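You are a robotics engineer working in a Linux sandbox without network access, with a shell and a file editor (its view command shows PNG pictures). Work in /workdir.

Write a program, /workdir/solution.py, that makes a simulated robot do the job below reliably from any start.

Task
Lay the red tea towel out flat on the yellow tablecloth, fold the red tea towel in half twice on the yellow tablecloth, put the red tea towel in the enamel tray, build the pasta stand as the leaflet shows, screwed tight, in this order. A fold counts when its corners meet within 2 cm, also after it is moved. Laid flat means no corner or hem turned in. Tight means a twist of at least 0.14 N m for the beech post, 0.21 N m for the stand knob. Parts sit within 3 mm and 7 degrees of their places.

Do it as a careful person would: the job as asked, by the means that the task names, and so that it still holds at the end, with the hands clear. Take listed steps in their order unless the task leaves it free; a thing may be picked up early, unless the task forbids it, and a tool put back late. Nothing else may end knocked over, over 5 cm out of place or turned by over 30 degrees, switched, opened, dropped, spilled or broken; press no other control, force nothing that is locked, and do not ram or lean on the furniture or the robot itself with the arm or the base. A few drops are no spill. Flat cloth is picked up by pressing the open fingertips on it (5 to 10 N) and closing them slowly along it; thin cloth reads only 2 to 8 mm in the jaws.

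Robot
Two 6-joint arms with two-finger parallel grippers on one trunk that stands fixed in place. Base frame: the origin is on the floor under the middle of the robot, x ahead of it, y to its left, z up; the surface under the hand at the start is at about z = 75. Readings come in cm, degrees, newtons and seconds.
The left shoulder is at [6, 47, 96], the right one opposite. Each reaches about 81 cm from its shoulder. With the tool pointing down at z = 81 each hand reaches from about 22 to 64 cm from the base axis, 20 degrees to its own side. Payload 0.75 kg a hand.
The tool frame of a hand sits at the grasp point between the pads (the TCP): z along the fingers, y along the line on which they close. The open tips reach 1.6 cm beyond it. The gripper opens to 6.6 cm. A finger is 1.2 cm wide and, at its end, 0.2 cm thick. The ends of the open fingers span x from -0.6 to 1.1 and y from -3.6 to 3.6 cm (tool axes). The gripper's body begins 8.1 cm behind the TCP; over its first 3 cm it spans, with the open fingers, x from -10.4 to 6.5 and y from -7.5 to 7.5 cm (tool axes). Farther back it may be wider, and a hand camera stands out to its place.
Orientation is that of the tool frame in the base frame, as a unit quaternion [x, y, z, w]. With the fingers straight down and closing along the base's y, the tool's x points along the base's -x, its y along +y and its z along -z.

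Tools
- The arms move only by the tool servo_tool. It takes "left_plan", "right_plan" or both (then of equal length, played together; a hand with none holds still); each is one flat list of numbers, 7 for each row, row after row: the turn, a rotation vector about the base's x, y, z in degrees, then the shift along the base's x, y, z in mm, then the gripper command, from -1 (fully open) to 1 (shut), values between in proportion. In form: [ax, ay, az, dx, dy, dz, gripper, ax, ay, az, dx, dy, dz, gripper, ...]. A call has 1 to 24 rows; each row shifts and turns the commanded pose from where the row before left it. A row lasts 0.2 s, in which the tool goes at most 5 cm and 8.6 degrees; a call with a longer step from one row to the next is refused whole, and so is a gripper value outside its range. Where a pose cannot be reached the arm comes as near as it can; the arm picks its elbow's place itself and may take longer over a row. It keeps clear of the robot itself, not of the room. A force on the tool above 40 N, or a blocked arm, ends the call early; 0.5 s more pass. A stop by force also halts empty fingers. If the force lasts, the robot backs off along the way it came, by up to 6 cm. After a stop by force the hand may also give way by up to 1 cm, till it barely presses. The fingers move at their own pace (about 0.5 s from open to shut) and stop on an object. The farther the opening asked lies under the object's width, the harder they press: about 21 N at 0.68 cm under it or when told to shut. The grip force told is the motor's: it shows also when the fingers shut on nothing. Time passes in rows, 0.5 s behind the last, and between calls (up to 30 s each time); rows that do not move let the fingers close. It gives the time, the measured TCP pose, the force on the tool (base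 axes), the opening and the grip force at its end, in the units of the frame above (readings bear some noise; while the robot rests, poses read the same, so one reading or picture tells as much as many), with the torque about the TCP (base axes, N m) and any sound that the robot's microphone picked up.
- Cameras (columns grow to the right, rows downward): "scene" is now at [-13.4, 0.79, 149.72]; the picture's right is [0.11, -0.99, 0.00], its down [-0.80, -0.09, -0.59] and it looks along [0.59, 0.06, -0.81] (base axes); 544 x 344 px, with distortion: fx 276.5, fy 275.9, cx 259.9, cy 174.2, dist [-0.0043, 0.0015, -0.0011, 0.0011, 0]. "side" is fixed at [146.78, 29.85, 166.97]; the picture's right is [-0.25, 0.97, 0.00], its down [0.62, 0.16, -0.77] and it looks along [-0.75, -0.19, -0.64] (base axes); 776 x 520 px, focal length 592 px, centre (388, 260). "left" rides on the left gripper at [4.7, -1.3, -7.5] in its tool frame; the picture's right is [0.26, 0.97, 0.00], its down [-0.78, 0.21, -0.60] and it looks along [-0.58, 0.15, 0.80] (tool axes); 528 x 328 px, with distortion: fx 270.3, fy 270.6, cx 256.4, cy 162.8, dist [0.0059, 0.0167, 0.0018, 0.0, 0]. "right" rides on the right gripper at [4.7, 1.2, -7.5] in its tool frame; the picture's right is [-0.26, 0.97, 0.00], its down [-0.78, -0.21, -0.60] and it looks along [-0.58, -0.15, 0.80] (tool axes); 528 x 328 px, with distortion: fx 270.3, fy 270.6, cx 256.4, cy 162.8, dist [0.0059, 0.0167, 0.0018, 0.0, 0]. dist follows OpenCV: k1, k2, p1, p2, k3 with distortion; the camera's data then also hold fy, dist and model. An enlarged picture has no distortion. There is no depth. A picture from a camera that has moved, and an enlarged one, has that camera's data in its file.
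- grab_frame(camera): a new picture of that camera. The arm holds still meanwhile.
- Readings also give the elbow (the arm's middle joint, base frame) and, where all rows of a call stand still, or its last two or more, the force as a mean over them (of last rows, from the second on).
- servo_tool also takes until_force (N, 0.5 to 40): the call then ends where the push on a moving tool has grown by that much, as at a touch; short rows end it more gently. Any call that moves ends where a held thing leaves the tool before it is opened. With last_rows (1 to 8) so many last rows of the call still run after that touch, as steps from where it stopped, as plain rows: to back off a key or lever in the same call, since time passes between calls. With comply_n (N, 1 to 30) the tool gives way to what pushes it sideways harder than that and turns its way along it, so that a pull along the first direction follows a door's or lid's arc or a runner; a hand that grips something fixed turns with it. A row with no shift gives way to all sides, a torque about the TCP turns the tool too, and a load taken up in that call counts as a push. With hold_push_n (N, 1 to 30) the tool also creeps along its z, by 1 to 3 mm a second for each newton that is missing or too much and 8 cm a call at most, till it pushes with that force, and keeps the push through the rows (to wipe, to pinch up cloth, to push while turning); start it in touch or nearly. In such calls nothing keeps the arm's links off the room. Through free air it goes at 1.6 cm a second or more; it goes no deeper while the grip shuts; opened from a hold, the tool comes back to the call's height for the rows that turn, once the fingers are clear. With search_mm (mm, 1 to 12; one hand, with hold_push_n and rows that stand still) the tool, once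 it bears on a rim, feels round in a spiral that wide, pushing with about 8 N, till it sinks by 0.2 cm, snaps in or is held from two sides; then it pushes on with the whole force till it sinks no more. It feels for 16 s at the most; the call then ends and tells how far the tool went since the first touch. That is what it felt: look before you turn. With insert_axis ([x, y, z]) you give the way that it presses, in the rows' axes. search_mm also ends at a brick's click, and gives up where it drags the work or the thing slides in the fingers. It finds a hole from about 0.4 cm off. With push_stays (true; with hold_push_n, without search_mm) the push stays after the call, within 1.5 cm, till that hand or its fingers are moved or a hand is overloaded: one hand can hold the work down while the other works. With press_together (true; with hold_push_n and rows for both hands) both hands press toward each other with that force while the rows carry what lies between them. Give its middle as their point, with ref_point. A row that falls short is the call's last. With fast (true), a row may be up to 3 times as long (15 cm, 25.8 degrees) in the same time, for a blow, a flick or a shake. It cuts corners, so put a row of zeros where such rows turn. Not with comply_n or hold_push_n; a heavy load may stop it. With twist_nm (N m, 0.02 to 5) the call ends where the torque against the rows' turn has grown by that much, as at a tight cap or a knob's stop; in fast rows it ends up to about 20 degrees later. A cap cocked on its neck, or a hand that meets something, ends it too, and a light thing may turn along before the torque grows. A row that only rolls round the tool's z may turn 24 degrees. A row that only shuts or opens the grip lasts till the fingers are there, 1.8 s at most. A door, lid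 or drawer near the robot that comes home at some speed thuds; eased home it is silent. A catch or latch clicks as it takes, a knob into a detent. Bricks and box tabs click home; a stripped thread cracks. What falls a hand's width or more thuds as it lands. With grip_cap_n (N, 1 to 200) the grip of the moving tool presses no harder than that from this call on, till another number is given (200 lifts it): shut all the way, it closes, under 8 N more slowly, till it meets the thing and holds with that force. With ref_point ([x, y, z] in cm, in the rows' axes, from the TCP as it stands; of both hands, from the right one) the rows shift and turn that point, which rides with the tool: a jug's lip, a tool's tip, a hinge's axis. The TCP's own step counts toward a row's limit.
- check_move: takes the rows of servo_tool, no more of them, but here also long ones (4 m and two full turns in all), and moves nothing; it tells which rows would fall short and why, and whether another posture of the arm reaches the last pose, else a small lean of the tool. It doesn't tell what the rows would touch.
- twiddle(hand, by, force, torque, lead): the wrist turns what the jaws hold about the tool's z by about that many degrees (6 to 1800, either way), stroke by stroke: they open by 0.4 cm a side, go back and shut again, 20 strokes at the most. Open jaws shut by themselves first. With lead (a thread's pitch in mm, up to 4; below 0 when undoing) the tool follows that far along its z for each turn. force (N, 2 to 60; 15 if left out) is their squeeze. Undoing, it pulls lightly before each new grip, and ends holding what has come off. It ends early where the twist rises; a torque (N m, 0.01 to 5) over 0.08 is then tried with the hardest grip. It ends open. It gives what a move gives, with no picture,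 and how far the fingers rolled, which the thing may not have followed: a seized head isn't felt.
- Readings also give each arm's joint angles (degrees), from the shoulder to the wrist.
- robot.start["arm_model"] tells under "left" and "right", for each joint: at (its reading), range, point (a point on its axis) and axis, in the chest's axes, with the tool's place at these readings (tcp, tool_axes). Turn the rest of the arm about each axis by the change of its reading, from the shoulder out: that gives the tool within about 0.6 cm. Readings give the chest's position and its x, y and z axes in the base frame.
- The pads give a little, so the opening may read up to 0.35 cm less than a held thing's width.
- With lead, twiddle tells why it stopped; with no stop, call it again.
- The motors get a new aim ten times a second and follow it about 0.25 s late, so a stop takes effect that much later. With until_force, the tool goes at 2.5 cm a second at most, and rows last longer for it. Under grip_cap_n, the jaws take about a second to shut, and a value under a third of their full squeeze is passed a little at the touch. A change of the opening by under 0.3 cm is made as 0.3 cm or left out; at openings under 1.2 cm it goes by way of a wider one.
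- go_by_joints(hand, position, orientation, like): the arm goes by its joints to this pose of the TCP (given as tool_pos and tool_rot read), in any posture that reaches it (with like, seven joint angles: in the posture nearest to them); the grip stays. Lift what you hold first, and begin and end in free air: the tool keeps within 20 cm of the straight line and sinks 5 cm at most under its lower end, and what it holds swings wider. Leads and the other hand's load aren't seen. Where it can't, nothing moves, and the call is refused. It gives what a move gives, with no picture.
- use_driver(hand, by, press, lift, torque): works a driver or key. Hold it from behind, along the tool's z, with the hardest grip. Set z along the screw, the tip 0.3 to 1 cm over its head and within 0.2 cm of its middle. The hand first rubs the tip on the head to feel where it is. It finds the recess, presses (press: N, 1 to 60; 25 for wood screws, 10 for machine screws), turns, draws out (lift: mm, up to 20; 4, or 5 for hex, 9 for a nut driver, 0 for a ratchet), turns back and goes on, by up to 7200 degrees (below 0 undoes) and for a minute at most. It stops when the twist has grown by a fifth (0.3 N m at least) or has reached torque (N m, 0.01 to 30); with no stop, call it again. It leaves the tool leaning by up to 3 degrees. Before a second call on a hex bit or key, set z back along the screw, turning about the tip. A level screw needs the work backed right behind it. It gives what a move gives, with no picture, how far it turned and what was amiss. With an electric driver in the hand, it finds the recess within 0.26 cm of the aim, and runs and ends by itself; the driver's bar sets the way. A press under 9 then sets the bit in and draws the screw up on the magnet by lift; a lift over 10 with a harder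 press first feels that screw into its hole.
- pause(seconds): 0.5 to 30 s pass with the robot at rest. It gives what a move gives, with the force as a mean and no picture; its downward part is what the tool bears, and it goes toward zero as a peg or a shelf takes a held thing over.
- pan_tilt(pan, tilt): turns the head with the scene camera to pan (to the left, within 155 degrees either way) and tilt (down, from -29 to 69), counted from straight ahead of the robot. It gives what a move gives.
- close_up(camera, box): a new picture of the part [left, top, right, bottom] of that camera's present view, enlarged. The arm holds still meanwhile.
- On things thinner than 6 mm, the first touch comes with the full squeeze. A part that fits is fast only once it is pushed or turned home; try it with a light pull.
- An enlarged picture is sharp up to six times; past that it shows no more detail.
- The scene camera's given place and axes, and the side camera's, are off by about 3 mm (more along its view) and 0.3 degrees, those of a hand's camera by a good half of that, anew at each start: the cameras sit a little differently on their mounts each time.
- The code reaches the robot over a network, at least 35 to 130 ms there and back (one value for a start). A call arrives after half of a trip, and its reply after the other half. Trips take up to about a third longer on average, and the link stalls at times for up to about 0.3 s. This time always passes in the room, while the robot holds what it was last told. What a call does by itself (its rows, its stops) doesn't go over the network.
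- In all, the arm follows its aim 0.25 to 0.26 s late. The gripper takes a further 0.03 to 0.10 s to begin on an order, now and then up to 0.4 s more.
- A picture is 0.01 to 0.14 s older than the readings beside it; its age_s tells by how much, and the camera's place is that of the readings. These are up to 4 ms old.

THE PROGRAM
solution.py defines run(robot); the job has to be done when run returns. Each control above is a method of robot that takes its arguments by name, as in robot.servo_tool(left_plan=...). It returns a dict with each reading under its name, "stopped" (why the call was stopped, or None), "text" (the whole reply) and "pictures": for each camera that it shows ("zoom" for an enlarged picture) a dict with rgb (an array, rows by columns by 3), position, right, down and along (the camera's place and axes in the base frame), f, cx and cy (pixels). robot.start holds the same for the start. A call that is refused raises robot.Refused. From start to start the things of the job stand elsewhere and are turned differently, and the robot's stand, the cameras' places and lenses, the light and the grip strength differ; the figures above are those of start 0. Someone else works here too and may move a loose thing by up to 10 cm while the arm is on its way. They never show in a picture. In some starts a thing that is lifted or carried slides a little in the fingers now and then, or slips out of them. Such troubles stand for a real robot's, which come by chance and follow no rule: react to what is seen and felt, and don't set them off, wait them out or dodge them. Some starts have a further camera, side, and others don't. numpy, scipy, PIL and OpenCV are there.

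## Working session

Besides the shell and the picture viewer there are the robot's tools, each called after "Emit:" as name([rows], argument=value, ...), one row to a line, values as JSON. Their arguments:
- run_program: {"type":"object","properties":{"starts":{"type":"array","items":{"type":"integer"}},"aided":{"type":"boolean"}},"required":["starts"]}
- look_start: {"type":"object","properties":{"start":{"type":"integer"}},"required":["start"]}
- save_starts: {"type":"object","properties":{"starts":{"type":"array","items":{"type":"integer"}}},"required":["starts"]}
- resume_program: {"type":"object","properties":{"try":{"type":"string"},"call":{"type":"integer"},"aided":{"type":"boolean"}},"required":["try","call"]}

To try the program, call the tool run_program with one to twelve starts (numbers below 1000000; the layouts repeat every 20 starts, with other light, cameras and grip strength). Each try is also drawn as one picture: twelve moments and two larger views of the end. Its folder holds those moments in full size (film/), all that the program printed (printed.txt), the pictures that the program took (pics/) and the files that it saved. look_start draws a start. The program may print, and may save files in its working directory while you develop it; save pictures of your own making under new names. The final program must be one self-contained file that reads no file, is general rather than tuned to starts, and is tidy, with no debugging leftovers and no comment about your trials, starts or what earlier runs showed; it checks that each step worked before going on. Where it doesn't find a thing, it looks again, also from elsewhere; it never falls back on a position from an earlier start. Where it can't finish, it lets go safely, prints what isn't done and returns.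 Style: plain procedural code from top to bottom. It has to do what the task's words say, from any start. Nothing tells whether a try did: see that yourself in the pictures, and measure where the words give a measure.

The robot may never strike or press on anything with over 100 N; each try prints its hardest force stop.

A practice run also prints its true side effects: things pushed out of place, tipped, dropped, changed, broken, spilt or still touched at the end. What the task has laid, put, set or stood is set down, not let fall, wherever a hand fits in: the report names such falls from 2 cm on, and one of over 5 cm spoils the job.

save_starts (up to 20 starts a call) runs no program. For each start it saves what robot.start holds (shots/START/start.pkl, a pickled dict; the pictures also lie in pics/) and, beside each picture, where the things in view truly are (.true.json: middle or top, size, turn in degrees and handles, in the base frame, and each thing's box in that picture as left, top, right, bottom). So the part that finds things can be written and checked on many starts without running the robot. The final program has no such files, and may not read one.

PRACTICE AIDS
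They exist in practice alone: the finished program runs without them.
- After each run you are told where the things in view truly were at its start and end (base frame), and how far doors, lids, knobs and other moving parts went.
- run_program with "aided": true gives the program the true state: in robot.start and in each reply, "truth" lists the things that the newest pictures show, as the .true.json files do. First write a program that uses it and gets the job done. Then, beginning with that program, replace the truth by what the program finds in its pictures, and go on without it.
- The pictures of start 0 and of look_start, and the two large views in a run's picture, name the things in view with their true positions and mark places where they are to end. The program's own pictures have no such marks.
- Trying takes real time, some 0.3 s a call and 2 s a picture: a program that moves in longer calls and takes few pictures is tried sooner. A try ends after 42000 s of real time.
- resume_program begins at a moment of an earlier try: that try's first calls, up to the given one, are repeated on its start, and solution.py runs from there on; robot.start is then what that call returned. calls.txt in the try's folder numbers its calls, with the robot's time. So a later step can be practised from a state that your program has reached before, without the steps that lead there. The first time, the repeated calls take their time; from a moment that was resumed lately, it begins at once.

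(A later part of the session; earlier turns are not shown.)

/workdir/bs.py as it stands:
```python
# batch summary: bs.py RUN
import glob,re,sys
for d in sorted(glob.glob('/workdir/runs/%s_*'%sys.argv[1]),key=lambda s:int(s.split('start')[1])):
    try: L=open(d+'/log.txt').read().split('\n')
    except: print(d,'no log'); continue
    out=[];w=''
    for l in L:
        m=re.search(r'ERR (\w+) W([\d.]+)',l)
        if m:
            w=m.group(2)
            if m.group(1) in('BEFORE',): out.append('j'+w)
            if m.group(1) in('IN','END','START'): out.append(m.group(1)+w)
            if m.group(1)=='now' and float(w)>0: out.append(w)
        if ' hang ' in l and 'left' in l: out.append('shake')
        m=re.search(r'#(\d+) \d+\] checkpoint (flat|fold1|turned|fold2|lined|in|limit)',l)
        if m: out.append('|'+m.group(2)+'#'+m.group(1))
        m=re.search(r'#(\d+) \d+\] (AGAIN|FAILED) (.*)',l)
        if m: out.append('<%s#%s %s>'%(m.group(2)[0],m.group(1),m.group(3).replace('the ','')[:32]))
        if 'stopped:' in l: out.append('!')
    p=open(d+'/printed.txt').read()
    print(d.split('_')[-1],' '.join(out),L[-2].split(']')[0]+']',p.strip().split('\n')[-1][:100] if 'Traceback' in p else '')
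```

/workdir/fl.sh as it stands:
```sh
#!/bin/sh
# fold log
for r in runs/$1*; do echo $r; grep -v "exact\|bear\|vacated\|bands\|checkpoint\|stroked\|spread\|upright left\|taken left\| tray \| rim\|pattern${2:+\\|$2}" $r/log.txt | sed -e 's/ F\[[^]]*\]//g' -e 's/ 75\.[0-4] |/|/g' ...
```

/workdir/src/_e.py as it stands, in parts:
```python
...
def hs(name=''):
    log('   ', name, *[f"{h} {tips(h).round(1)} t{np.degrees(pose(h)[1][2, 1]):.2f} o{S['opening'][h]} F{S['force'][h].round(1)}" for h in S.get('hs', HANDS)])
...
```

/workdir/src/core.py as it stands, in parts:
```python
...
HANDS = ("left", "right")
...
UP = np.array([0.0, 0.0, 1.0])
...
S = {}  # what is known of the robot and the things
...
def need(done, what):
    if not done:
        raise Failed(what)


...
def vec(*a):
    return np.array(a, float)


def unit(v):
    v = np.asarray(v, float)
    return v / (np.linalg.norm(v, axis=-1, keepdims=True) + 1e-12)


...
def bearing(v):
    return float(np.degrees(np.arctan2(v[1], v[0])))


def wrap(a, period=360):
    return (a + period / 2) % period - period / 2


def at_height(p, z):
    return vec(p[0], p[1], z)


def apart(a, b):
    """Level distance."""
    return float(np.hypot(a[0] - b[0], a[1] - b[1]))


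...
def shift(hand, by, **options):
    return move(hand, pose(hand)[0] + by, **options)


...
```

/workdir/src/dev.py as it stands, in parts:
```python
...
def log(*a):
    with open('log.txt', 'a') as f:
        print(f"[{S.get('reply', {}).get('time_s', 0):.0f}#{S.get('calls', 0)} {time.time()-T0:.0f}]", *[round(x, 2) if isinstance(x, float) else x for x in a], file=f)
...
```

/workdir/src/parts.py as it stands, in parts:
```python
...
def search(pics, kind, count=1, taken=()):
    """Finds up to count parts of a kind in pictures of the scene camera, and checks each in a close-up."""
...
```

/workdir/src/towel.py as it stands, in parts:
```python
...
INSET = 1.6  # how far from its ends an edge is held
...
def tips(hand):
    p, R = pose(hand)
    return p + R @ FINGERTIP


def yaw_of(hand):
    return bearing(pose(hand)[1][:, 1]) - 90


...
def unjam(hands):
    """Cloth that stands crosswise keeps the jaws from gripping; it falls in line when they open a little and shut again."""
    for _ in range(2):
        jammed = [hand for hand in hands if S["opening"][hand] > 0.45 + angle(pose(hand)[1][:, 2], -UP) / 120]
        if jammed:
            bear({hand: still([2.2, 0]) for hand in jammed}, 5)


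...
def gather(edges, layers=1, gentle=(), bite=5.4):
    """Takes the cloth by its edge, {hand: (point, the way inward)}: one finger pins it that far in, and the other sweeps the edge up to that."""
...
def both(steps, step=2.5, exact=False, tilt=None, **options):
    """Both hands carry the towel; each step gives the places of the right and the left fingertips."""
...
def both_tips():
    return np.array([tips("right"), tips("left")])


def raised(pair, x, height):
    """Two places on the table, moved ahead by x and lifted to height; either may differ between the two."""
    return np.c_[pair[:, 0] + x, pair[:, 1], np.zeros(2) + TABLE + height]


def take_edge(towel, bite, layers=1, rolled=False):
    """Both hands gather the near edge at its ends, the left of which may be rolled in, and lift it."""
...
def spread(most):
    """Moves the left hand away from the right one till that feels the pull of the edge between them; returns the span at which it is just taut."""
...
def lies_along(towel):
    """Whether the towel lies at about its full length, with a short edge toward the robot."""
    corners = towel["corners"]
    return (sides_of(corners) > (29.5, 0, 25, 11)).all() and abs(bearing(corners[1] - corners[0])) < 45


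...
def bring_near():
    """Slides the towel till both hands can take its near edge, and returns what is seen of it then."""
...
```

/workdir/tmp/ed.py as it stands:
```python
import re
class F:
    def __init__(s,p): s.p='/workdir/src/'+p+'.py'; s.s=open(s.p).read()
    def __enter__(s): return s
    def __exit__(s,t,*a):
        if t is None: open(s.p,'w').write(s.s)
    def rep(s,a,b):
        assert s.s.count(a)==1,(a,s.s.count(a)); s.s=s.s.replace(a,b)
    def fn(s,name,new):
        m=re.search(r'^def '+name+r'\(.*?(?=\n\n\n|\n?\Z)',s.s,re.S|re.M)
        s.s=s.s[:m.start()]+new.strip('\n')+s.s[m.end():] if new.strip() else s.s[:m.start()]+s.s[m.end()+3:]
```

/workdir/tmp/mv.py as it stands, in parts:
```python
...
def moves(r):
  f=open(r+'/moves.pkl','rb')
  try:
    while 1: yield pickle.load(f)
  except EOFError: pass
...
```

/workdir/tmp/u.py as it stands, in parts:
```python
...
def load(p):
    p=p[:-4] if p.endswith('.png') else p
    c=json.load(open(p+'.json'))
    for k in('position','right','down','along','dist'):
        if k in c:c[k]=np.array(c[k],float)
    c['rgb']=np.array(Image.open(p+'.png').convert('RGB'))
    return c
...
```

```bash
cd /workdir; python3 bs.py 146; cat tmp/sw.py tmp/nl.py tmp/vv.py
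```

```text
start0 shake <A#97 towel does not lie flat> shake |flat#127 |fold1#182 2.7 |turned#193 2.2 |fold2#239 2.0 j2.0 j2.1 2.1 |lined#267 START2.1 IN2.0 |in#287 j2.0 j1.7 j1.8 END1.8 [598#324 1115] 
start1 ! shake <A#101 towel does not lie flat> shake <A#132 towel does not lie flat> shake <F#175 towel does not lie flat> [298#175 517] 
start2 shake |flat#110 |fold1#161 1.7 |turned#172 1.5 |fold2#235 12.0 j12.0 j12.0 12.0 |lined#263 START12.0 IN11.3 |in#285 j11.3 j11.3 j11.3 END11.4 [568#320 1044] 
start4 shake <A#95 towel does not lie flat> ! shake <A#126 towel does not lie flat> ! shake <F#168 towel does not lie flat> [307#168 521] 
start5 shake <A#97 towel does not lie flat> shake |flat#129 |fold1#186 1.9 <A#188 towel does not lie evenly> 1.9 <A#189 towel does not lie evenly> 1.9 <F#199 towel does not lie evenly> [364#199 608] 
start6 shake <A#97 towel does not lie flat> shake |flat#128 |fold1#172 1.5 |turned#184 0.8 |fold2#244 2.0 j2.0 j2.4 3.0 |lined#272 START3.0 IN3.7 <A#290 towel is not in tray> START3.7 <A#292 left arm does not reach [61.0, 2> START3.7 <F#304 left arm does not reach [60.0, 2> [547#304 1018] 
start7 ! shake <A#104 towel does not lie flat> shake |flat#137 |fold1#190 2.2 |turned#201 1.9 |fold2#262 3.5 j3.5 j2.8 3.0 ! <A#293 tray did not come along> 3.0 |lined#303 START2.9 IN3.0 |in#324 j3.0 j2.6 j3.6 <A#368 tray did not come along> END3.9 [700#377 1381] 
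start8 shake <A#99 towel does not lie flat> shake |flat#127 |fold1#181 1.5 |turned#192 1.5 |fold2#239 3.5 j3.5 j3.4 3.1 |lined#271 START3.1 IN2.9 |in#289 j2.9 j2.9 j3.0 END2.6 [577#324 1087] 
# sw.py COLS CELL run ... : top views at the SWING / released / F lines
import sys,re,glob,subprocess
a=[]
for r in sys.argv[3:]:
    r,_,pat=r.partition(':');d=glob.glob(f'runs/{r}*')[0]
    for l in open(d+'/log.txt'):
        if re.search(pat or 'SWING|ERR released|ERR F[12]',l):
            n=int(re.search(r'#(\d+)',l)[1]);fs=[f for f in sorted(glob.glob(d+'/pic_*_scene.pkl')) if int(f[-14:-10])<=n];a.append(f'{r}:{fs[-1][-14:-4]}')
import os
subprocess.run(['python3','tmp/nl.py',sys.argv[1],sys.argv[2],os.environ.get('BOX','18,48,10,46')]+a)
# top views with a 5 cm grid: nl.py COLS CELL x0,x1,y0,y1 run:name ...
import sys,pickle,glob,numpy as np,cv2
import os; os.path.exists("/workdir/tmp/m.png") and os.remove("/workdir/tmp/m.png")
ns={};exec(open('/workdir/src/core.py').read()+open('/workdir/src/vision.py').read()+open('/workdir/src/parts.py').read(),ns)
ims=[];cols=int(sys.argv[1]);cell=float(sys.argv[2]);x0,x1,y0,y1=eval(sys.argv[3])
for a in sys.argv[4:]:
    r,n=a.split(':');f=sorted(glob.glob(f'/workdir/runs/{r}*/pic_*{n}.pkl'))[0];p=pickle.load(open(f,'rb'))
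    rgb=ns['top_view'](p,75.2,cell,((x0,x1),(y0,y1)))[0]
    im=np.ascontiguousarray(rgb[::-1,::-1,::-1]).astype(np.uint8);cv2.putText(im,a,(30,14),0,.5,(255,0,0))
    for x in range((x0//5+1)*5,x1,5):
        cv2.putText(im,str(x),(0,int((x1-x)/cell)+4),0,.35,(0,0,0))
        for y in range((y0//5+1)*5,y1,5): cv2.circle(im,(int((y1-y)/cell),int((x1-x)/cell)),1,(255,0,0),-1)
    for y in range((y0//5+1)*5,y1,5): cv2.putText(im,str(y),(int((y1-y)/cell)-6,im.shape[0]-3),0,.35,(0,200,0))
    ims.append(im)
while len(ims)%cols: ims.append(ims[0]*0)
cv2.imwrite('/workdir/tmp/m.png',np.vstack([np.hstack(ims[i:i+cols]) for i in range(0,len(ims),cols)]))
# vv.py COLS W run:pattern ... : raw pictures of several runs
import sys,pickle,glob,numpy as np,cv2,os
os.path.exists("/workdir/tmp/m.png") and os.remove("/workdir/tmp/m.png")
cols,W=int(sys.argv[1]),int(sys.argv[2]);ims=[]
for a in sys.argv[3:]:
    r,n,*sl=a.split(':',2);fs=sorted(glob.glob(f'/workdir/runs/{r}*/pic_*{n}.pkl'))
    for f in eval(f"fs[{sl[0]}]") if sl else fs:
        p=pickle.load(open(f,'rb'));p=p['rgb'] if isinstance(p,dict) else p
        im=cv2.resize(np.ascontiguousarray(p[...,::-1]).astype(np.uint8),(W,int(W*.64)),interpolation=cv2.INTER_AREA);cv2.putText(im,r+' '+os.path.basename(f)[4:-4],(4,14),0,.5,(255,0,0));ims.append(im)
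while len(ims)%cols: ims.append(ims[0]*0)
cv2.imwrite('/workdir/tmp/m.png',np.vstack([np.hstack(ims[i:i+cols]) for i in range(0,len(ims),cols)]))
```

```bash
cd /workdir; BOX=18,70,6,46 python3 tmp/sw.py 6 0.16 "146_start0:flat\?" "146_start1:flat\?" "146_start2:flat\?" "146_start4:flat\?" "146_start5:flat\?" "146_start6:flat\?" "146_start7:flat\?" "146_start8:flat\?"; grep -h "flat?" runs/146_start*/log.txt; grep -h stopped runs/146_start*/log.txt | cut -c1-160
```

```text
[117#58 149] flat? [ 0.89 12.07  6.13 11.37] 0.48 0.51
[188#97 311] flat? [ 0.12 -0.08  1.79  2.76] 0.63 0.94
[188#98 311] flat? [ 0.12 -0.09  1.75  2.57] 0.74 0.94
[240#127 413] flat? [ 0.44 -0.01  1.13  1.14] 0.42 0.96
[111#58 145] flat? [ 0.66 11.51  6.58 11.2 ] 0.63 0.5
[181#101 304] flat? [ 0.52 -0.07  2.19  3.65] 0.74 0.91
[181#102 304] flat? [ 0.48 -0.03  2.23  3.7 ] 0.73 0.91
[232#132 400] flat? [0.71 0.29 1.01 0.69] 1.0 0.94
[232#133 400] flat? [0.62 0.2  0.85 0.78] 1.03 0.94
[286#166 503] flat? [ 1.14 -0.17  0.65  0.63] 0.94 0.94
[114#58 134] flat? [ 0.78 12.14  6.6  14.49] 0.84 0.45
[199#110 298] flat? [1.3  0.02 1.64 1.14] 0.35 0.94
[116#58 147] flat? [ 0.19 11.47  6.35 11.09] 1.16 0.5
[184#95 281] flat? [-0.1   4.    1.73  4.74] 0.33 0.86
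[184#96 282] flat? [-0.11  4.08  1.72  4.78] 0.27 0.86
[238#126 384] flat? [0.44 2.08 5.74 4.49] 9.0 0.85
[238#127 385] flat? [0.47 2.09 5.66 4.48] 9.0 0.85
[293#159 504] flat? [0.48 1.85 5.13 3.83] 9.0 0.86
[115#58 136] flat? [ 5.11 11.77  7.32 13.54] 9.0 0.44
[184#97 268] flat? [-0.24 -2.86  2.63  3.07] 1.96 0.94
[184#98 269] flat? [ 0.75 -1.07  2.63  3.05] 2.03 0.94
[240#129 380] flat? [ 0.46 -1.78  0.98  1.2 ] 0.9 0.97
[110#57 142] flat? [ 1.22 11.89  5.81 11.56] 0.66 0.5
[179#97 281] flat? [0.15 7.86 2.47 5.41] 0.48 0.76
[179#98 281] flat? [0.12 8.14 2.54 5.46] 0.51 0.76
[232#128 389] flat? [1.31 0.08 1.28 0.86] 0.57 0.94
[115#58 146] flat? [ 0.77 11.4   7.1  13.86] 0.84 0.46
[192#104 304] flat? [0.58 0.52 0.98 0.61] 0.95 0.94
[192#105 304] flat? [0.63 0.51 1.04 0.63] 0.91 0.94
[249#137 412] flat? [0.82 0.37 0.97 0.79] 0.81 0.94
[110#58 138] flat? [-0.05 11.98  6.32 11.61] 1.02 0.5
[177#99 282] flat? [0.56 7.64 3.04 4.44] 0.56 0.81
[177#100 282] flat? [0.63 7.84 3.08 4.27] 0.49 0.81
[228#127 386] flat? [ 0.52 -0.13  1.35  0.42] 0.4 0.95
[136#74 184]   stopped: servo_tool stopped in row 11 (left hand): the held thing left the tool; the commanded pose is now the measured one
[199#106 311]   stopped: servo_tool stopped in row 11 (left hand): the held thing left the tool; the commanded pose is now the measured one
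[251#135 407]   stopped: servo_tool stopped in row 11 (left hand): the held thing left the tool; the commanded pose is now the measured one
[106#52 136]   stopped: servo_tool stopped in row 4 (left hand): the force on the tool passed its limit at 42 N (the readings are from after the stop); the comm
[525#287 984]   stopped: servo_tool stopped in row 3 (left hand): the force on the tool passed its limit at 43 N (the readings are from after the stop); the com
```

View /workdir/tmp/m.png

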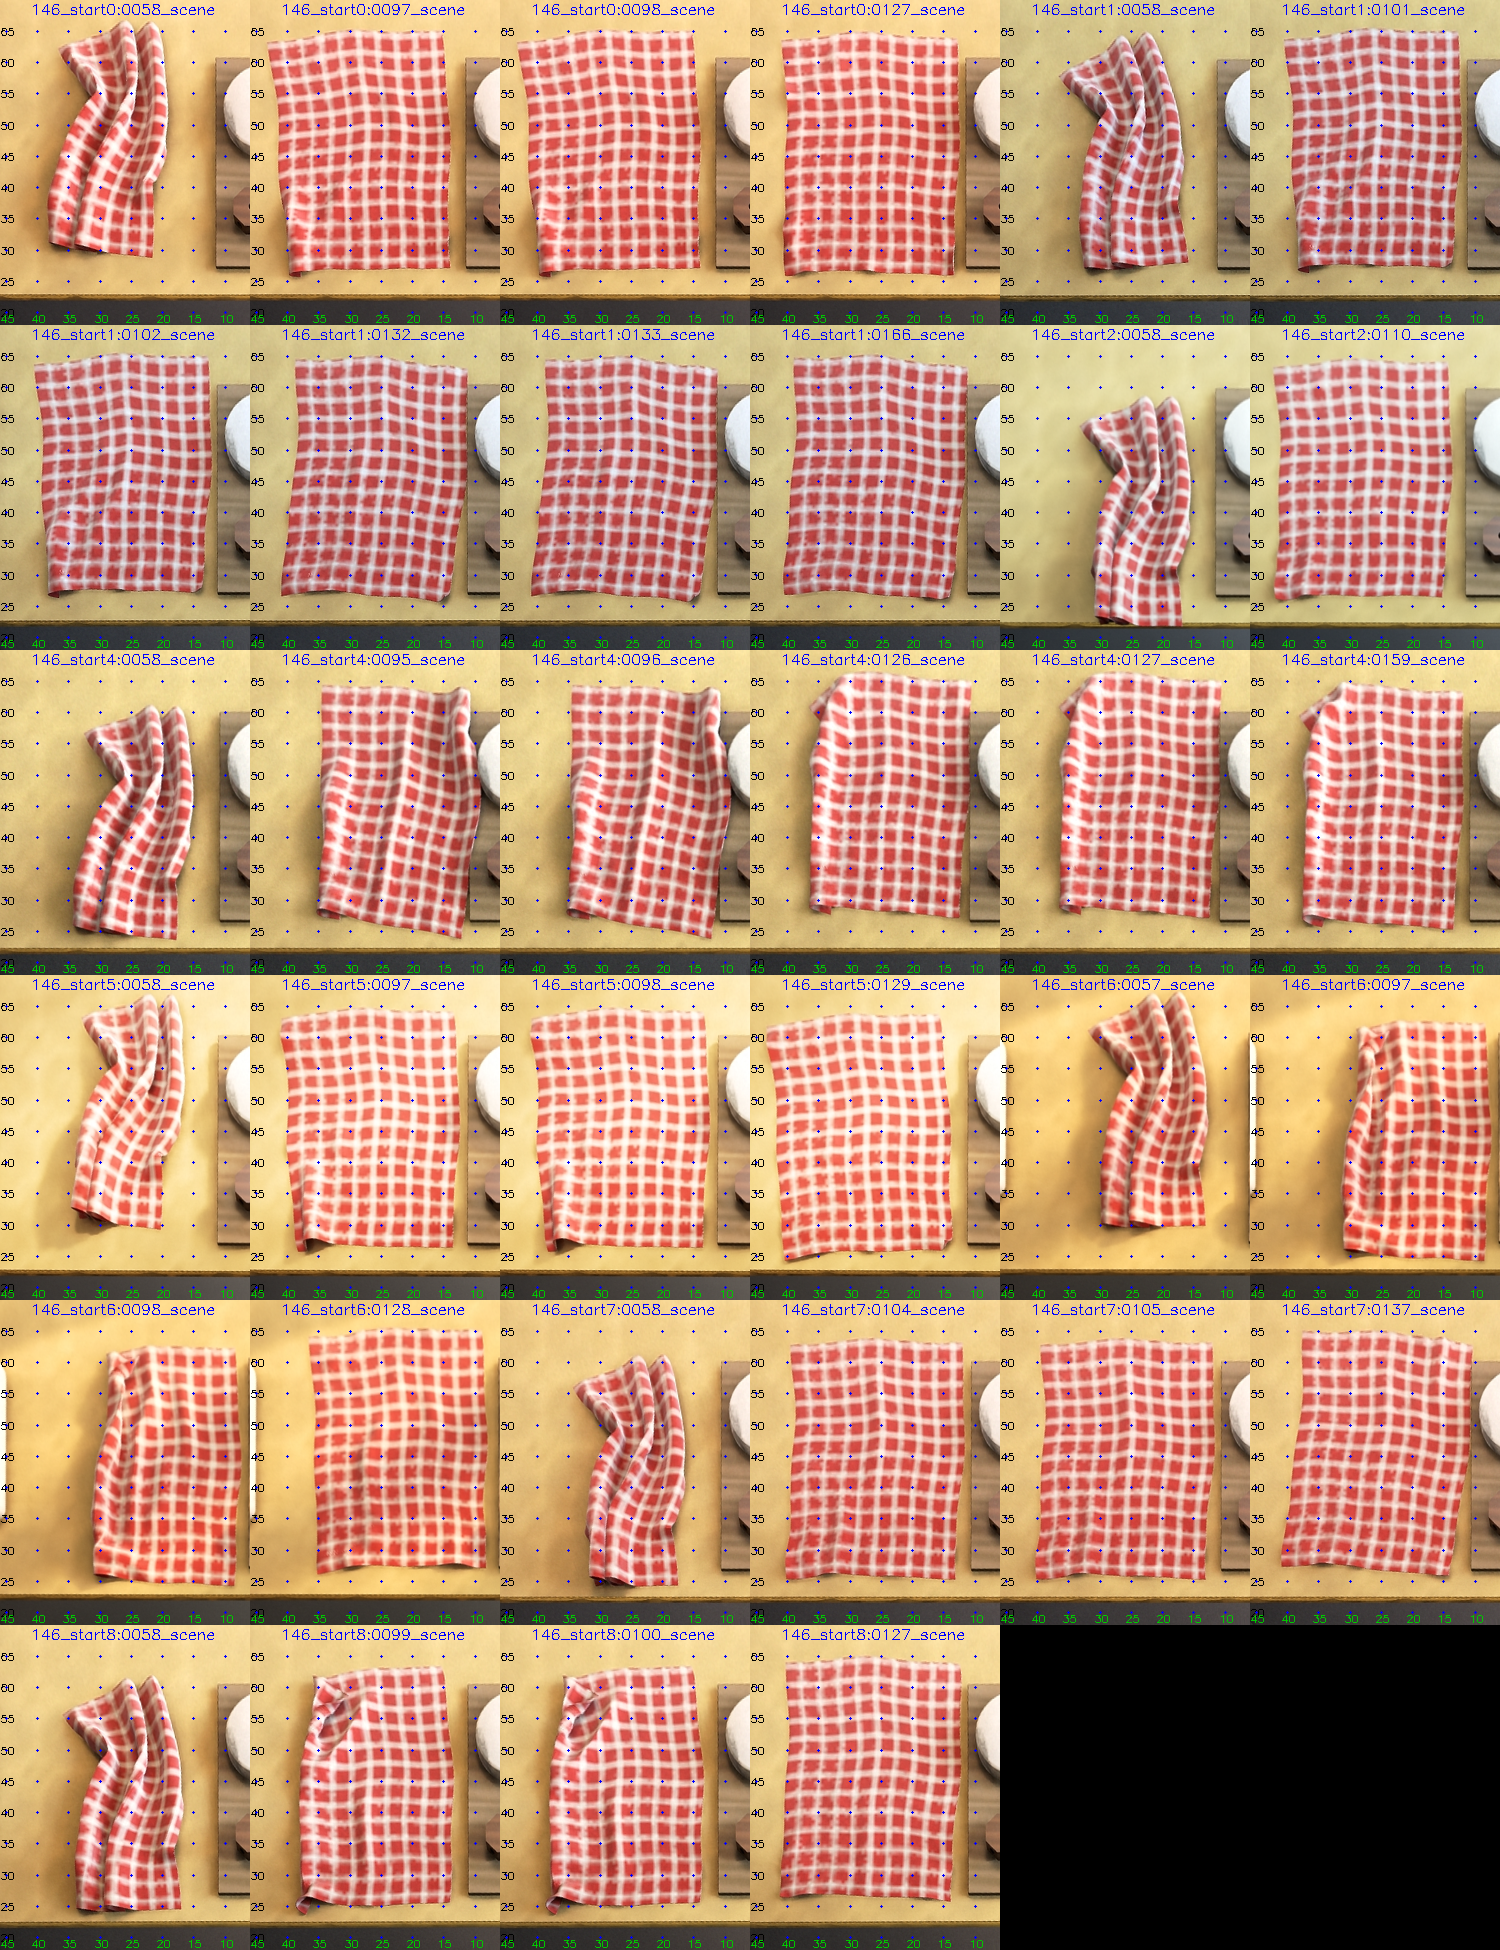

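```bash
cd /workdir && grep -v "exact\|stroked\| bear\| rim\|vacated\|checkpoint\| tray " runs/146_start4/log.txt | sed -e 's/  */ /g' -e 's/ 75\.[0-4] |/|/g' -e 's/^\[[0-9]*\(#[0-9]*\) [0-9]*\]/\1/' -e 's/ t-\?[0-9.]* o/ o/g' | cut -c1-175 | sed -n 3,70p
```

```text
#48 edge 21.9 11.1
#58 seen 24.2 18.2| 59.4 18.8| 57.2 33.1| 25.8 31.6| open 0.52 top 78.5 seen (23.6 17.4) (61.4 16.4) (57.1 32.3) (25.5 34.2)
#58 flat? [ 0.19 11.47 6.35 11.09] 1.16 0.5
#59 seen 24.2 18.2| 59.4 18.8| 57.2 33.1| 25.8 31.6| open 0.52 top 78.5 seen (23.6 17.5) (60.6 16.4) (57.2 32.1) (25.4 34.2)
#67 seen 25.8 14.3| 59.4 18.8| 57.3 33.0| 25.8 31.6| open 0.55 top 78.5 seen (25.7 13.5) (60.4 16.4) (57.0 32.6) (25.2 34.4)
#73 pressed left [27.4 32.2 74.9] o6.6 F[1. 0.1 8.4] right [27.9 16.6 75.3] o6.6 F[-1.3 -5. 8.5]
#75 pinched left [30. 32.4 75. ] o0.94 F[-3. 0.2 6.5] right [30.1 17.1 75.4] o0.37 F[-6.4 -8.6 10. ]
#80 spread left [ 25.8 30.2 112.5] o0.35 F[ 3.2 -3. 2.5] right [ 26. 15.1 113.3] o0.25 F[ 3.7 13.4 5.4]
#82 hang left [ 24.8 28.6 112.1] o0.35 F[-2. 2.5 -3.1] right [ 25.5 14.1 112.1] o0.25 F[2.6 8.1 2.5]
#82 hang 25.9 11.8 111.7 | 25.4 9.6 80.6 | 32.4 28.4 81.0 | 25.4 26.6 112.1 | open 0.1 top 114.9 
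#86 seen 21.8 10.2 69.2 | 53.4 11.3 76.3 | 54.0 35.0| 21.5 29.8 69.7 | open 0.77 top 78.1 seen (21.4 10.3) (51.5 11.5) (53.3 34.6) (21.4 32.5)
#95 seen 24.4 12.7| 61.0 13.2| 64.9 35.0| 27.4 32.1| open 0.9 top 78.1 seen (24.1 12.1) (62.2 10.6) (64.1 34.5) (27.8 35.1)
#95 flat? [-0.1 4. 1.73 4.74] 0.33 0.86
#95 AGAIN the towel does not lie flat
#96 seen 24.4 12.7| 61.0 13.2| 64.9 35.0| 27.4 32.1| open 0.9 top 78.1 seen (24.1 12.1) (62.2 10.6) (64.1 34.5) (27.8 35.0)
#96 flat? [-0.11 4.08 1.72 4.78] 0.27 0.86
#97 seen 24.4 12.7| 61.0 13.2| 64.9 35.0| 27.4 32.1| open 0.9 top 78.1 seen (24.2 12.2) (62.2 10.5) (64.1 34.5) (27.8 35.1)
#105 pressed left [29.5 32.5 74.9] o6.59 F[ 0.3 0.6 10.2] right [26.8 14.2 75.4] o6.6 F[-2.3 -6.4 9. ]
#106 stopped: servo_tool stopped in row 11 (left hand): the held thing left the tool; the commanded pose is now the measured one
#108 pinched left [31.8 32.2 74.9] o1.19 F[-1.8 1. 7.6] right [29. 14.3 75.5] o0.25 F[-0.4 -1. 2. ]
#112 spread left [ 25.7 33.1 112.5] o0.36 F[ 2.7 -2.6 3.1] right [ 25.9 15. 112.7] o0.25 F[ 3.8 12.8 5.6]
#114 hang left [ 24.7 32. 112.5] o0.36 F[ 3. -2. 1.7] right [ 25.6 14.1 112.1] o0.25 F[ 3.8 11.5 4.5]
#114 hang 26.1 12.3 111.4 | 28.7 11.7 79.8 | 27.5 37.0 78.9 | 25.1 31.4 112.3 | open 0.1 top 115.4 
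#118 seen 21.3 13.3 70.5 | 55.0 11.6| 51.7 37.8| 22.1 33.9 71.2 | open 0.84 top 77.2 seen (21.2 12.9) (54.2 10.8) (51.2 36.8) (21.1 36.5)
#126 seen 27.7 13.1| 65.4 11.2| 61.3 37.1| 28.2 33.6| open 0.89 top 77.2 seen (27.2 12.6) (64.7 10.6) (60.8 36.2) (28.5 36.0)
#126 flat? [0.44 2.08 5.74 4.49] 9.0 0.85
#126 AGAIN the towel does not lie flat
#127 seen 27.7 13.1| 65.4 11.2| 61.3 37.1| 28.2 33.6| open 0.89 top 77.2 seen (27.2 12.5) (64.7 10.6) (60.8 36.2) (28.5 36.0)
#127 flat? [0.47 2.09 5.66 4.48] 9.0 0.85
#128 seen 27.7 13.1| 65.4 11.2| 61.3 37.1| 28.2 33.6| open 0.89 top 77.2 seen (27.2 12.6) (64.6 10.5) (60.8 36.2) (28.6 36.0)
#134 pressed left [30.5 33.9 74.9] o6.6 F[0.6 0.6 8.9] right [29.6 14.4 75.4] o6.6 F[-2.5 -7.8 9. ]
#135 stopped: servo_tool stopped in row 11 (left hand): the held thing left the tool; the commanded pose is now the measured one
#137 pinched left [33. 33.7 75. ] o0.42 F[-2.1 0.5 3.2] right [31.8 14.9 75.5] o0.25 F[-1.8 -3.1 2.6]
#143 spread left [ 25.7 33.7 112.5] o0.41 F[ 4.1 -1.3 2.1] right [ 26. 15.2 113. ] o0.23 F[ 1.1 3.9 -0.7]
#144 spread left [ 25.7 34.7 112.6] o0.41 F[ 2.9 -2.7 2.5] right [ 26. 15.2 113. ] o0.23 F[ 1.9 4. -1. ]
#146 hang left [ 24.6 33.4 112.4] o0.4 F[ 3.3 -1.8 2. ] right [ 25.6 14. 112.3] o0.23 F[3.6 9.8 3.6]
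#146 hang 24.8 16.1 111.1 | 27.5 11.8 79.6 | 25.8 38.5 79.5 | 25.1 32.9 112.4 | open 0.1 top 115.5 
#150 seen 21.9 14.8 70.2 | 55.0 12.7| 51.7 39.0 77.4 | 21.8 35.2 71.3 | open 0.85 top 77.4 seen (21.3 13.6) (54.2 12.0) (53.8 38.2) (21.1 37.6)
#159 seen 25.8 13.9| 63.8 12.6| 59.9 38.6| 26.3 35.0| open 0.9 top 77.2 seen (25.5 13.4) (63.0 11.9) (59.4 37.8) (26.5 37.5)
#159 flat? [0.48 1.85 5.13 3.83] 9.0 0.86
#168 FAILED the towel does not lie flat
```

```bash
cd /workdir && cat > tmp/sp.py <<'E'
import glob,re,sys,pickle,numpy as np
for d in sorted(glob.glob('/workdir/runs/%s_*'%sys.argv[1])):
    M={}
    with open(d+'/moves.pkl','rb') as f:
        while True:
            try: m=pickle.load(f); M[m[0]]=m
            except EOFError: break
    out=[]
    for l in open(d+'/log.txt'):
        if ' spread ' in l or ' hang left' in l:
            n=int(re.search(r'#(\d+)',l)[1]); v=[np.array(x.split(),float) for x in re.findall(r'\[([-\d. ]+)\]',l)]; o=re.findall(r' o([\d.]+)',l)
            if not out and 'right' in M[n-1][3]: out.append('F0 %.1f'%M[n-1][3]['right'][2][1])
            out.append('%.1f:%.1f/%.1f'%(v[0][1]-v[2][1],v[3][1],v[1][1]))
        elif ' hang ' in l:
            c=np.array(l.split('hang')[1].split('open')[0].replace('|','').split(),float).reshape(4,3)
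            print(d[-1],' '.join(out[:-1]),'| o',*o,'NR %.1f NL %.1f'%(v[2][1]-c[0,1],c[3,1]-v[0][1]));out=[]
E
python3 tmp/sp.py 146
```

```text
0 F0 0.0 18.0:1.8/-2.6 19.0:1.7/-3.0 19.7:4.5/-5.8 | o 0.32 0.25 NR 2.4 NL -0.6
0 F0 -1.2 19.6:6.3/-2.9 | o 0.25 0.29 NR 1.1 NL 0.6
1 F0 -2.1 13.6:-2.8/-4.3 14.5:-1.8/-2.4 15.5:-1.8/-3.5 16.5:-2.3/-3.2 17.4:-0.6/-3.1 18.5:-1.1/-4.2 19.0:1.8/-6.7 | o 0.29 0.24 NR 1.3 NL -0.8
1 F0 -1.1 19.5:0.4/-2.6 20.3:-0.6/-3.2 21.0:2.9/-7.0 | o 0.21 0.27 NR 1.5 NL 2.3
1 F0 -0.1 19.7:0.1/-3.2 20.7:-0.6/-2.5 21.6:0.4/-2.1 22.8:0.3/-2.0 23.8:-0.1/-2.7 24.5:3.7/-5.4 | o 0.27 0.25 NR 1.3 NL 2.1
2 F0 3.6 13.9:2.0/-3.9 14.9:1.4/-2.2 15.9:0.8/-3.0 16.9:0.2/-2.4 17.9:1.1/-1.9 18.9:1.8/-2.9 20.0:1.2/-2.2 20.8:5.6/-4.3 21.8:9.2/-3.2 | o 0.46 0.28 NR -0.3 NL 1.2
4 F0 8.5 15.1:13.4/-3.0 | o 0.35 0.25 NR 2.3 NL -2.0
4 F0 10.8 18.1:12.8/-2.6 | o 0.36 0.25 NR 1.8 NL -0.6
4 F0 1.9 18.5:3.9/-1.3 19.5:4.0/-2.7 | o 0.4 0.23 NR -2.1 NL -0.5
5 F0 0.2 14.4:0.3/-3.8 15.4:0.0/-3.7 16.4:1.0/-4.5 17.3:0.2/-3.5 18.0:5.1/-7.4 | o 1.12 0.23 NR 1.2 NL 0.7
5 F0 -0.1 20.1:-0.6/-2.4 21.0:0.1/-2.2 21.9:2.8/-4.5 | o 0.26 0.26 NR -0.4 NL 4.2
6 F0 -0.9 15.2:-0.2/-4.5 16.1:0.2/-4.2 17.1:1.6/-5.5 | o 1.09 0.26 NR 2.7 NL -1.8
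6 F0 0.9 16.9:0.4/-3.2 17.8:0.7/-4.7 18.6:1.9/-6.1 19.3:5.7/-10.0 | o 0.5 0.27 NR 1.6 NL -2.7
7 F0 -1.5 12.6:-2.1/-2.8 13.7:-1.2/-4.0 14.6:-2.1/-2.8 15.6:-1.9/-3.2 16.5:-1.9/-3.8 17.4:0.1/-4.7 18.5:-1.1/-3.3 19.4:-1.5/-3.1 20.3:1.0/-6.4 | o 0.18 0.25 NR 1.2 NL 5.9
7 F0 1.8 19.8:2.7/-1.8 20.9:2.5/-2.5 21.9:3.0/-2.3 22.9:2.6/-1.7 23.7:4.6/-4.6 | o 0.29 0.25 NR -0.9 NL 3.5
8 F0 0.6 14.8:0.1/-3.2 15.9:0.6/-3.2 16.8:0.5/-2.7 17.8:0.7/-3.0 18.9:1.0/-2.3 19.8:3.0/-5.0 | o 0.46 0.32 NR 0.1 NL -0.1
8 F0 2.1 18.1:5.3/-3.1 | o 0.24 0.27 NR 1.3 NL 3.8
```

```bash
cd /workdir && cat > tmp/p.py <<'E'
import sys; sys.path.append('tmp')
from ed import F
with F('towel') as f:
    f.fn('take_edge','''def take_edge(towel, inset):
    """Both hands gather the near edge and lift it; the left end may be rolled in, and is taken gently, that far from its side."""
    corners = towel["corners"]
    v = unit(corners[3] - corners[0])
    u = np.cross(v, UP)
    ahead, beside = (towel["outline"] - corners[0]) @ u, (towel["outline"] - corners[0]) @ v
    right = corners[0] + (INSET + beside[(abs(ahead - 5.4) < 1) & (beside < 4)].max(initial=0)) * v
    gather(dict(right=(right, u), left=(corners[3] - inset * v, u)), 1, ["left"])
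    unjam(["right"])
    hs('pinched')
    S["twist"] = {hand: wrap(yaw_of(hand) - bearing(tips("left") - tips("right"))) for hand in HANDS}
    held, back = both_tips(), min(both_tips()[:, 0].min() - S["edge"] - 0.5, 7)
    both([raised(held, -0.5, 1.5)], 1.2, rest=0)
    both([raised(held, -back / 2, 4.5), raised(held, -back, 6)], 1.2, True)
''')
    f.fn('spread','''def spread(most):
    """Moves the left hand away from the right one till both feel the pull of the edge between them; returns the span at which it is just taut."""
    way, felt, pull = unit(at_height(tips("left") - tips("right"), 0)), [], np.zeros(2)
    while apart(tips("left"), tips("right")) < most and (pull < (2, 1.2)).any():
        need(not shift("left", 1.0 * way)["stopped"] and min(S["opening"].values()) > 0.08, "the towel slipped from a hand")
        felt.append(vec(S["force"]["right"] @ way, -S["force"]["left"] @ way))
        pull = felt[-1] - np.median(felt[:-1] or felt, 0)
        hs('spread')
    return apart(tips("left"), tips("right")) - max(pull.min(), 0) / 8 + 0.1
''')
    f.rep('towel["cut"] < 0.9 and','towel["cut"] < 1.2 and')
    f.rep('''or three such shakes have not helped''','''or six such shakes have not helped''')
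    f.rep('''+ 1) % 4 * lies_along(towel)''','''+ 1) % 7 * lies_along(towel)''')
    f.rep('''take_edge(bring_near(), 5.4, rolled=True)''','''take_edge(bring_near(), 4.2 if S["shakes"] in (3, 5) else 2.2)''')
    f.rep("min(apart(*both_tips()), 20))","min(apart(*both_tips()) - 0.5, 19))")
E
python3 tmp/p.py; for s in 0 2 5; do ./fl.sh 146_start$s 'slide\| seen \| lean \|shut left\|drawn left\| out \|flat?\| hang \|pressed\| slid \| pin \| down \|before\|BEFORE' | sed -e 's/left //' -e 's/right //' | sed -n '/planned/,$p' | sed -n '1,/JOGGED/p' | grep -v 'ERR now\|ERR drawn'; echo; done
```

```text
#147 planned [40.51 13.95 42.11 36.55]
#153 pinched [37.7 36.8 75.1] o0.25 [37.1 14.6 75.7] o0.29
#153 pinched 22.2 14.6 56.2|37.0 13.2| 38.9 39.2| 20.7 41.8 57.2| 
#158 drawn 24.9 14.8| 47.4 13.3 86.1|48.6 39.5 87.4|26.2 42.4| 
#158 near [24.91 14.87 26.21 42.19] span 22.14
#162 SWING [13. 13.] edge [0.22 0.46] excess [0.62 0.14] along [5.72 5.5 ]
#162 low [32. 38.3 76.7] o0.25 [30.9 16. 76.5] o0.29
#162 low 25.0 14.8| 30.8 14.7 76.5|33.3 40.6 77.0|26.1 42.2| 
#165 ERR released W7.4 01:7.4(-7.4,0.4,-0.5) 32:4.8(-4.1,0.6,-2.5)
#174 ERR released W7.8 01:7.8(-7.8,-0.3,-0.4) 32:3.7(-3.0,0.5,-2.1)
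#184 sides [16.66 27.47 17.43 28.18] 0.27 0.89
#195 sides [26.4 18.69 27.81 18.34] 0.35 0.96
#214 planned [39.58 12.92 41.34 26.49]
#220 pinched [36. 27.3 75.1] o0.32 [34.7 14.1 75.6] o0.61
#220 pinched 21.6 31.8 65.4|20.0 30.2 65.5|36.4 29.2 78.6|37.3 30.8 75.5| 
#224 drawn 27.3 33.4| 27.2 32.5 75.9|42.6 29.9 87.5|43.3 31.6 84.4| 
#224 near [23.95 14.97 27.26 33.04] span 13.51
#227 SWING [8. 8.] edge [0.09 0.06] excess [1.12 0.83] along [5.96 5.73]
#229 SWING [9.95 9.68] edge [0. 0.] excess [0. 0.] along [4.2 4.35]
#229 low [31.1 29.6 76.9] o0.32 [28.6 16.4 76.5] o0.36
#229 low 27.3 33.4| 27.1 32.5 75.9|32.1 31.4 80.3|32.8 33.0 77.1| 
#232 ERR released W2.6 01:1.0(0.3,0.9,-0.2) 03:2.1(-0.5,-0.3,-2.0) 02:1.7(1.5,0.6,-0.6)
#241 sides [13.5 18.68 14.38 19.06] 1.06 1.0
#247 pinched [27.5 30.2 75.2] o2.7 [ 26.6 -11.8 93.4] o0.0
#248 ERR JOGGED W2.1 01:0.8(0.2,0.8,-0.1) 03:1.8(1.0,-0.6,-1.4) 02:1.5(1.4,0.5,-0.3)

#130 planned [38.91 14.19 40.13 36.63]
#135 pinched [36.1 36.8 75.1] o0.38 [35.9 14.7 75.5] o0.4
#135 pinched 22.8 14.6 56.2|36.6 13.1| 37.8 39.5| 21.4 41.5 55.9| 
#139 drawn 24.5 15.3| 47.7 13.2 86.4|48.3 40.0 87.0|25.7 42.4| 
#139 near [24.2 15.57 25.5 42.26] span 21.97
#143 SWING [13. 13.] edge [0.21 0.3 ] excess [0.13 0.17] along [5.69 5.72]
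#143 low [31.3 38.1 76.6] o0.23 [30.1 16.4 76.8] o0.28
#143 low 24.4 15.3| 30.7 14.8 76.8|33.3 40.2 77.2|25.7 42.4| 
#146 ERR released W7.1 01:7.1(-7.0,1.0,-0.3) 32:7.1(-7.0,1.1,-0.4)
#154 ERR released W7.2 01:7.2(-7.2,0.4,-0.3) 32:7.2(-7.1,1.1,-0.4)
#163 sides [17.36 27.79 17.49 27.82] 0.27 0.92
#174 sides [26.3 18.86 28.16 18.1 ] 0.7 0.94
#202 planned [39.35 13.22 40.14 26.57]
#210 pinched [34.5 26.9 75.2] o0.46 [34.3 14.2 75.5] o0.38
#210 pinched 22.2 30.4 67.7|18.5 30.4 66.4|36.5 29.1 76.8|36.0 30.8 76.6| 
#215 drawn 29.5 34.0| 28.3 34.0| 43.9 30.1 85.7|43.3 31.6 85.5| 
#215 near [23.91 15.87 27.86 33.41] span 13.05
#218 SWING [8. 8.] edge [-0.08 -0.05] excess [-1.1 -0.83] along [5.94 5.86]
#222 SWING [6.62 7.06] edge [-0.54 -0.12] excess [-0.94 -0.42] along [7.85 7.14]
#225 SWING [5. 6.32] edge [-0.01 -0. ] excess [-0.14 0.13] along [8.97 7.71]
#225 low [34.6 29.1 76.8] o0.44 [32.6 16.3 76.3] o0.31
#225 low 29.5 34.0| 28.3 34.0| 37.0 31.1 78.2|36.7 33.0 78.0| 
#228 ERR released W11.6 01:1.2(1.2,0.1,-0.2) 03:10.2(-9.9,1.5,-2.0) 02:10.6(-9.7,2.9,-3.2)
#237 sides [13.36 18.82 13.75 17.49] 2.75 0.94
#243 pinched [28.2 29.3 75.3] o2.75 [ 26.7 -11.6 93.9] o0.0
#244 ERR JOGGED W12.0 01:1.2(1.1,0.3,-0.2) 32:1.8(0.1,1.8,0.0) 03:10.9(-10.8,-0.3,-1.7) 12:12.0(-11.8,1.2,-1.5) 02:10.9(-10.7,1.5,-1.7)

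#149 planned [39.91 13.51 42.05 36.11]
#156 pinched [37.8 36.6 75.2] o0.23 [36.6 14.1 75.6] o0.23
#156 pinched 21.1 15.2 56.7|36.8 12.8| 39.2 38.9| 20.9 41.6 57.3| 
#160 drawn 26.4 15.2 76.4|47.7 12.9 85.8|49.0 39.5 87.7|26.0 41.5| 
#160 near [26.15 14.5 26.21 40.99] span 22.3
#163 SWING [13. 13.] edge [-0.01 0.41] excess [ 0.72 -0.03] along [5.92 5.5 ]
#166 SWING [14.3 13.47] edge [ 0.04 -0.07] excess [0.64 0.02] along [4.65 5.38]
#166 low [31.9 37.2 76.6] o0.23 [30.8 14.9 76.7] o0.23
#166 low 27.0 14.8 76.4|31.0 13.7 76.6|33.3 39.0 77.3|25.9 41.4| 
#169 ERR released W7.3 01:5.2(-4.9,1.6,-0.2) 32:7.3(-7.1,1.2,-1.1)
#178 ERR released W7.3 01:7.0(-6.8,1.6,0.8) 32:7.3(-7.1,1.5,-1.1)
#188 sides [16.39 27.07 18.15 28.22] 0.23 0.9
#188 AGAIN the towel does not lie evenly
#189 sides [16.43 27.03 18.15 28.18] 0.19 0.9
#189 AGAIN the towel does not lie evenly
#190 sides [16.46 26.82 18.17 28.15] 0.15 0.9
#199 FAILED the towel does not lie evenly
Trying again: the towel does not lie evenly.
Gave up laying the towel flat, folding it twice and putting it in the tray, because the towel does not lie evenly.
Not done: laying the towel flat, folding it twice and putting it in the tray.
```

```bash
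cd /workdir && BOX=18,54,6,46 python3 tmp/sw.py 9 0.2 "146_start0:ERR drawn|SWING|ERR released|ERR now" "146_start2:ERR drawn|SWING|ERR released|ERR now" "146_start5:ERR drawn|SWING|ERR released|ERR now"
```

```text
(no output)
```

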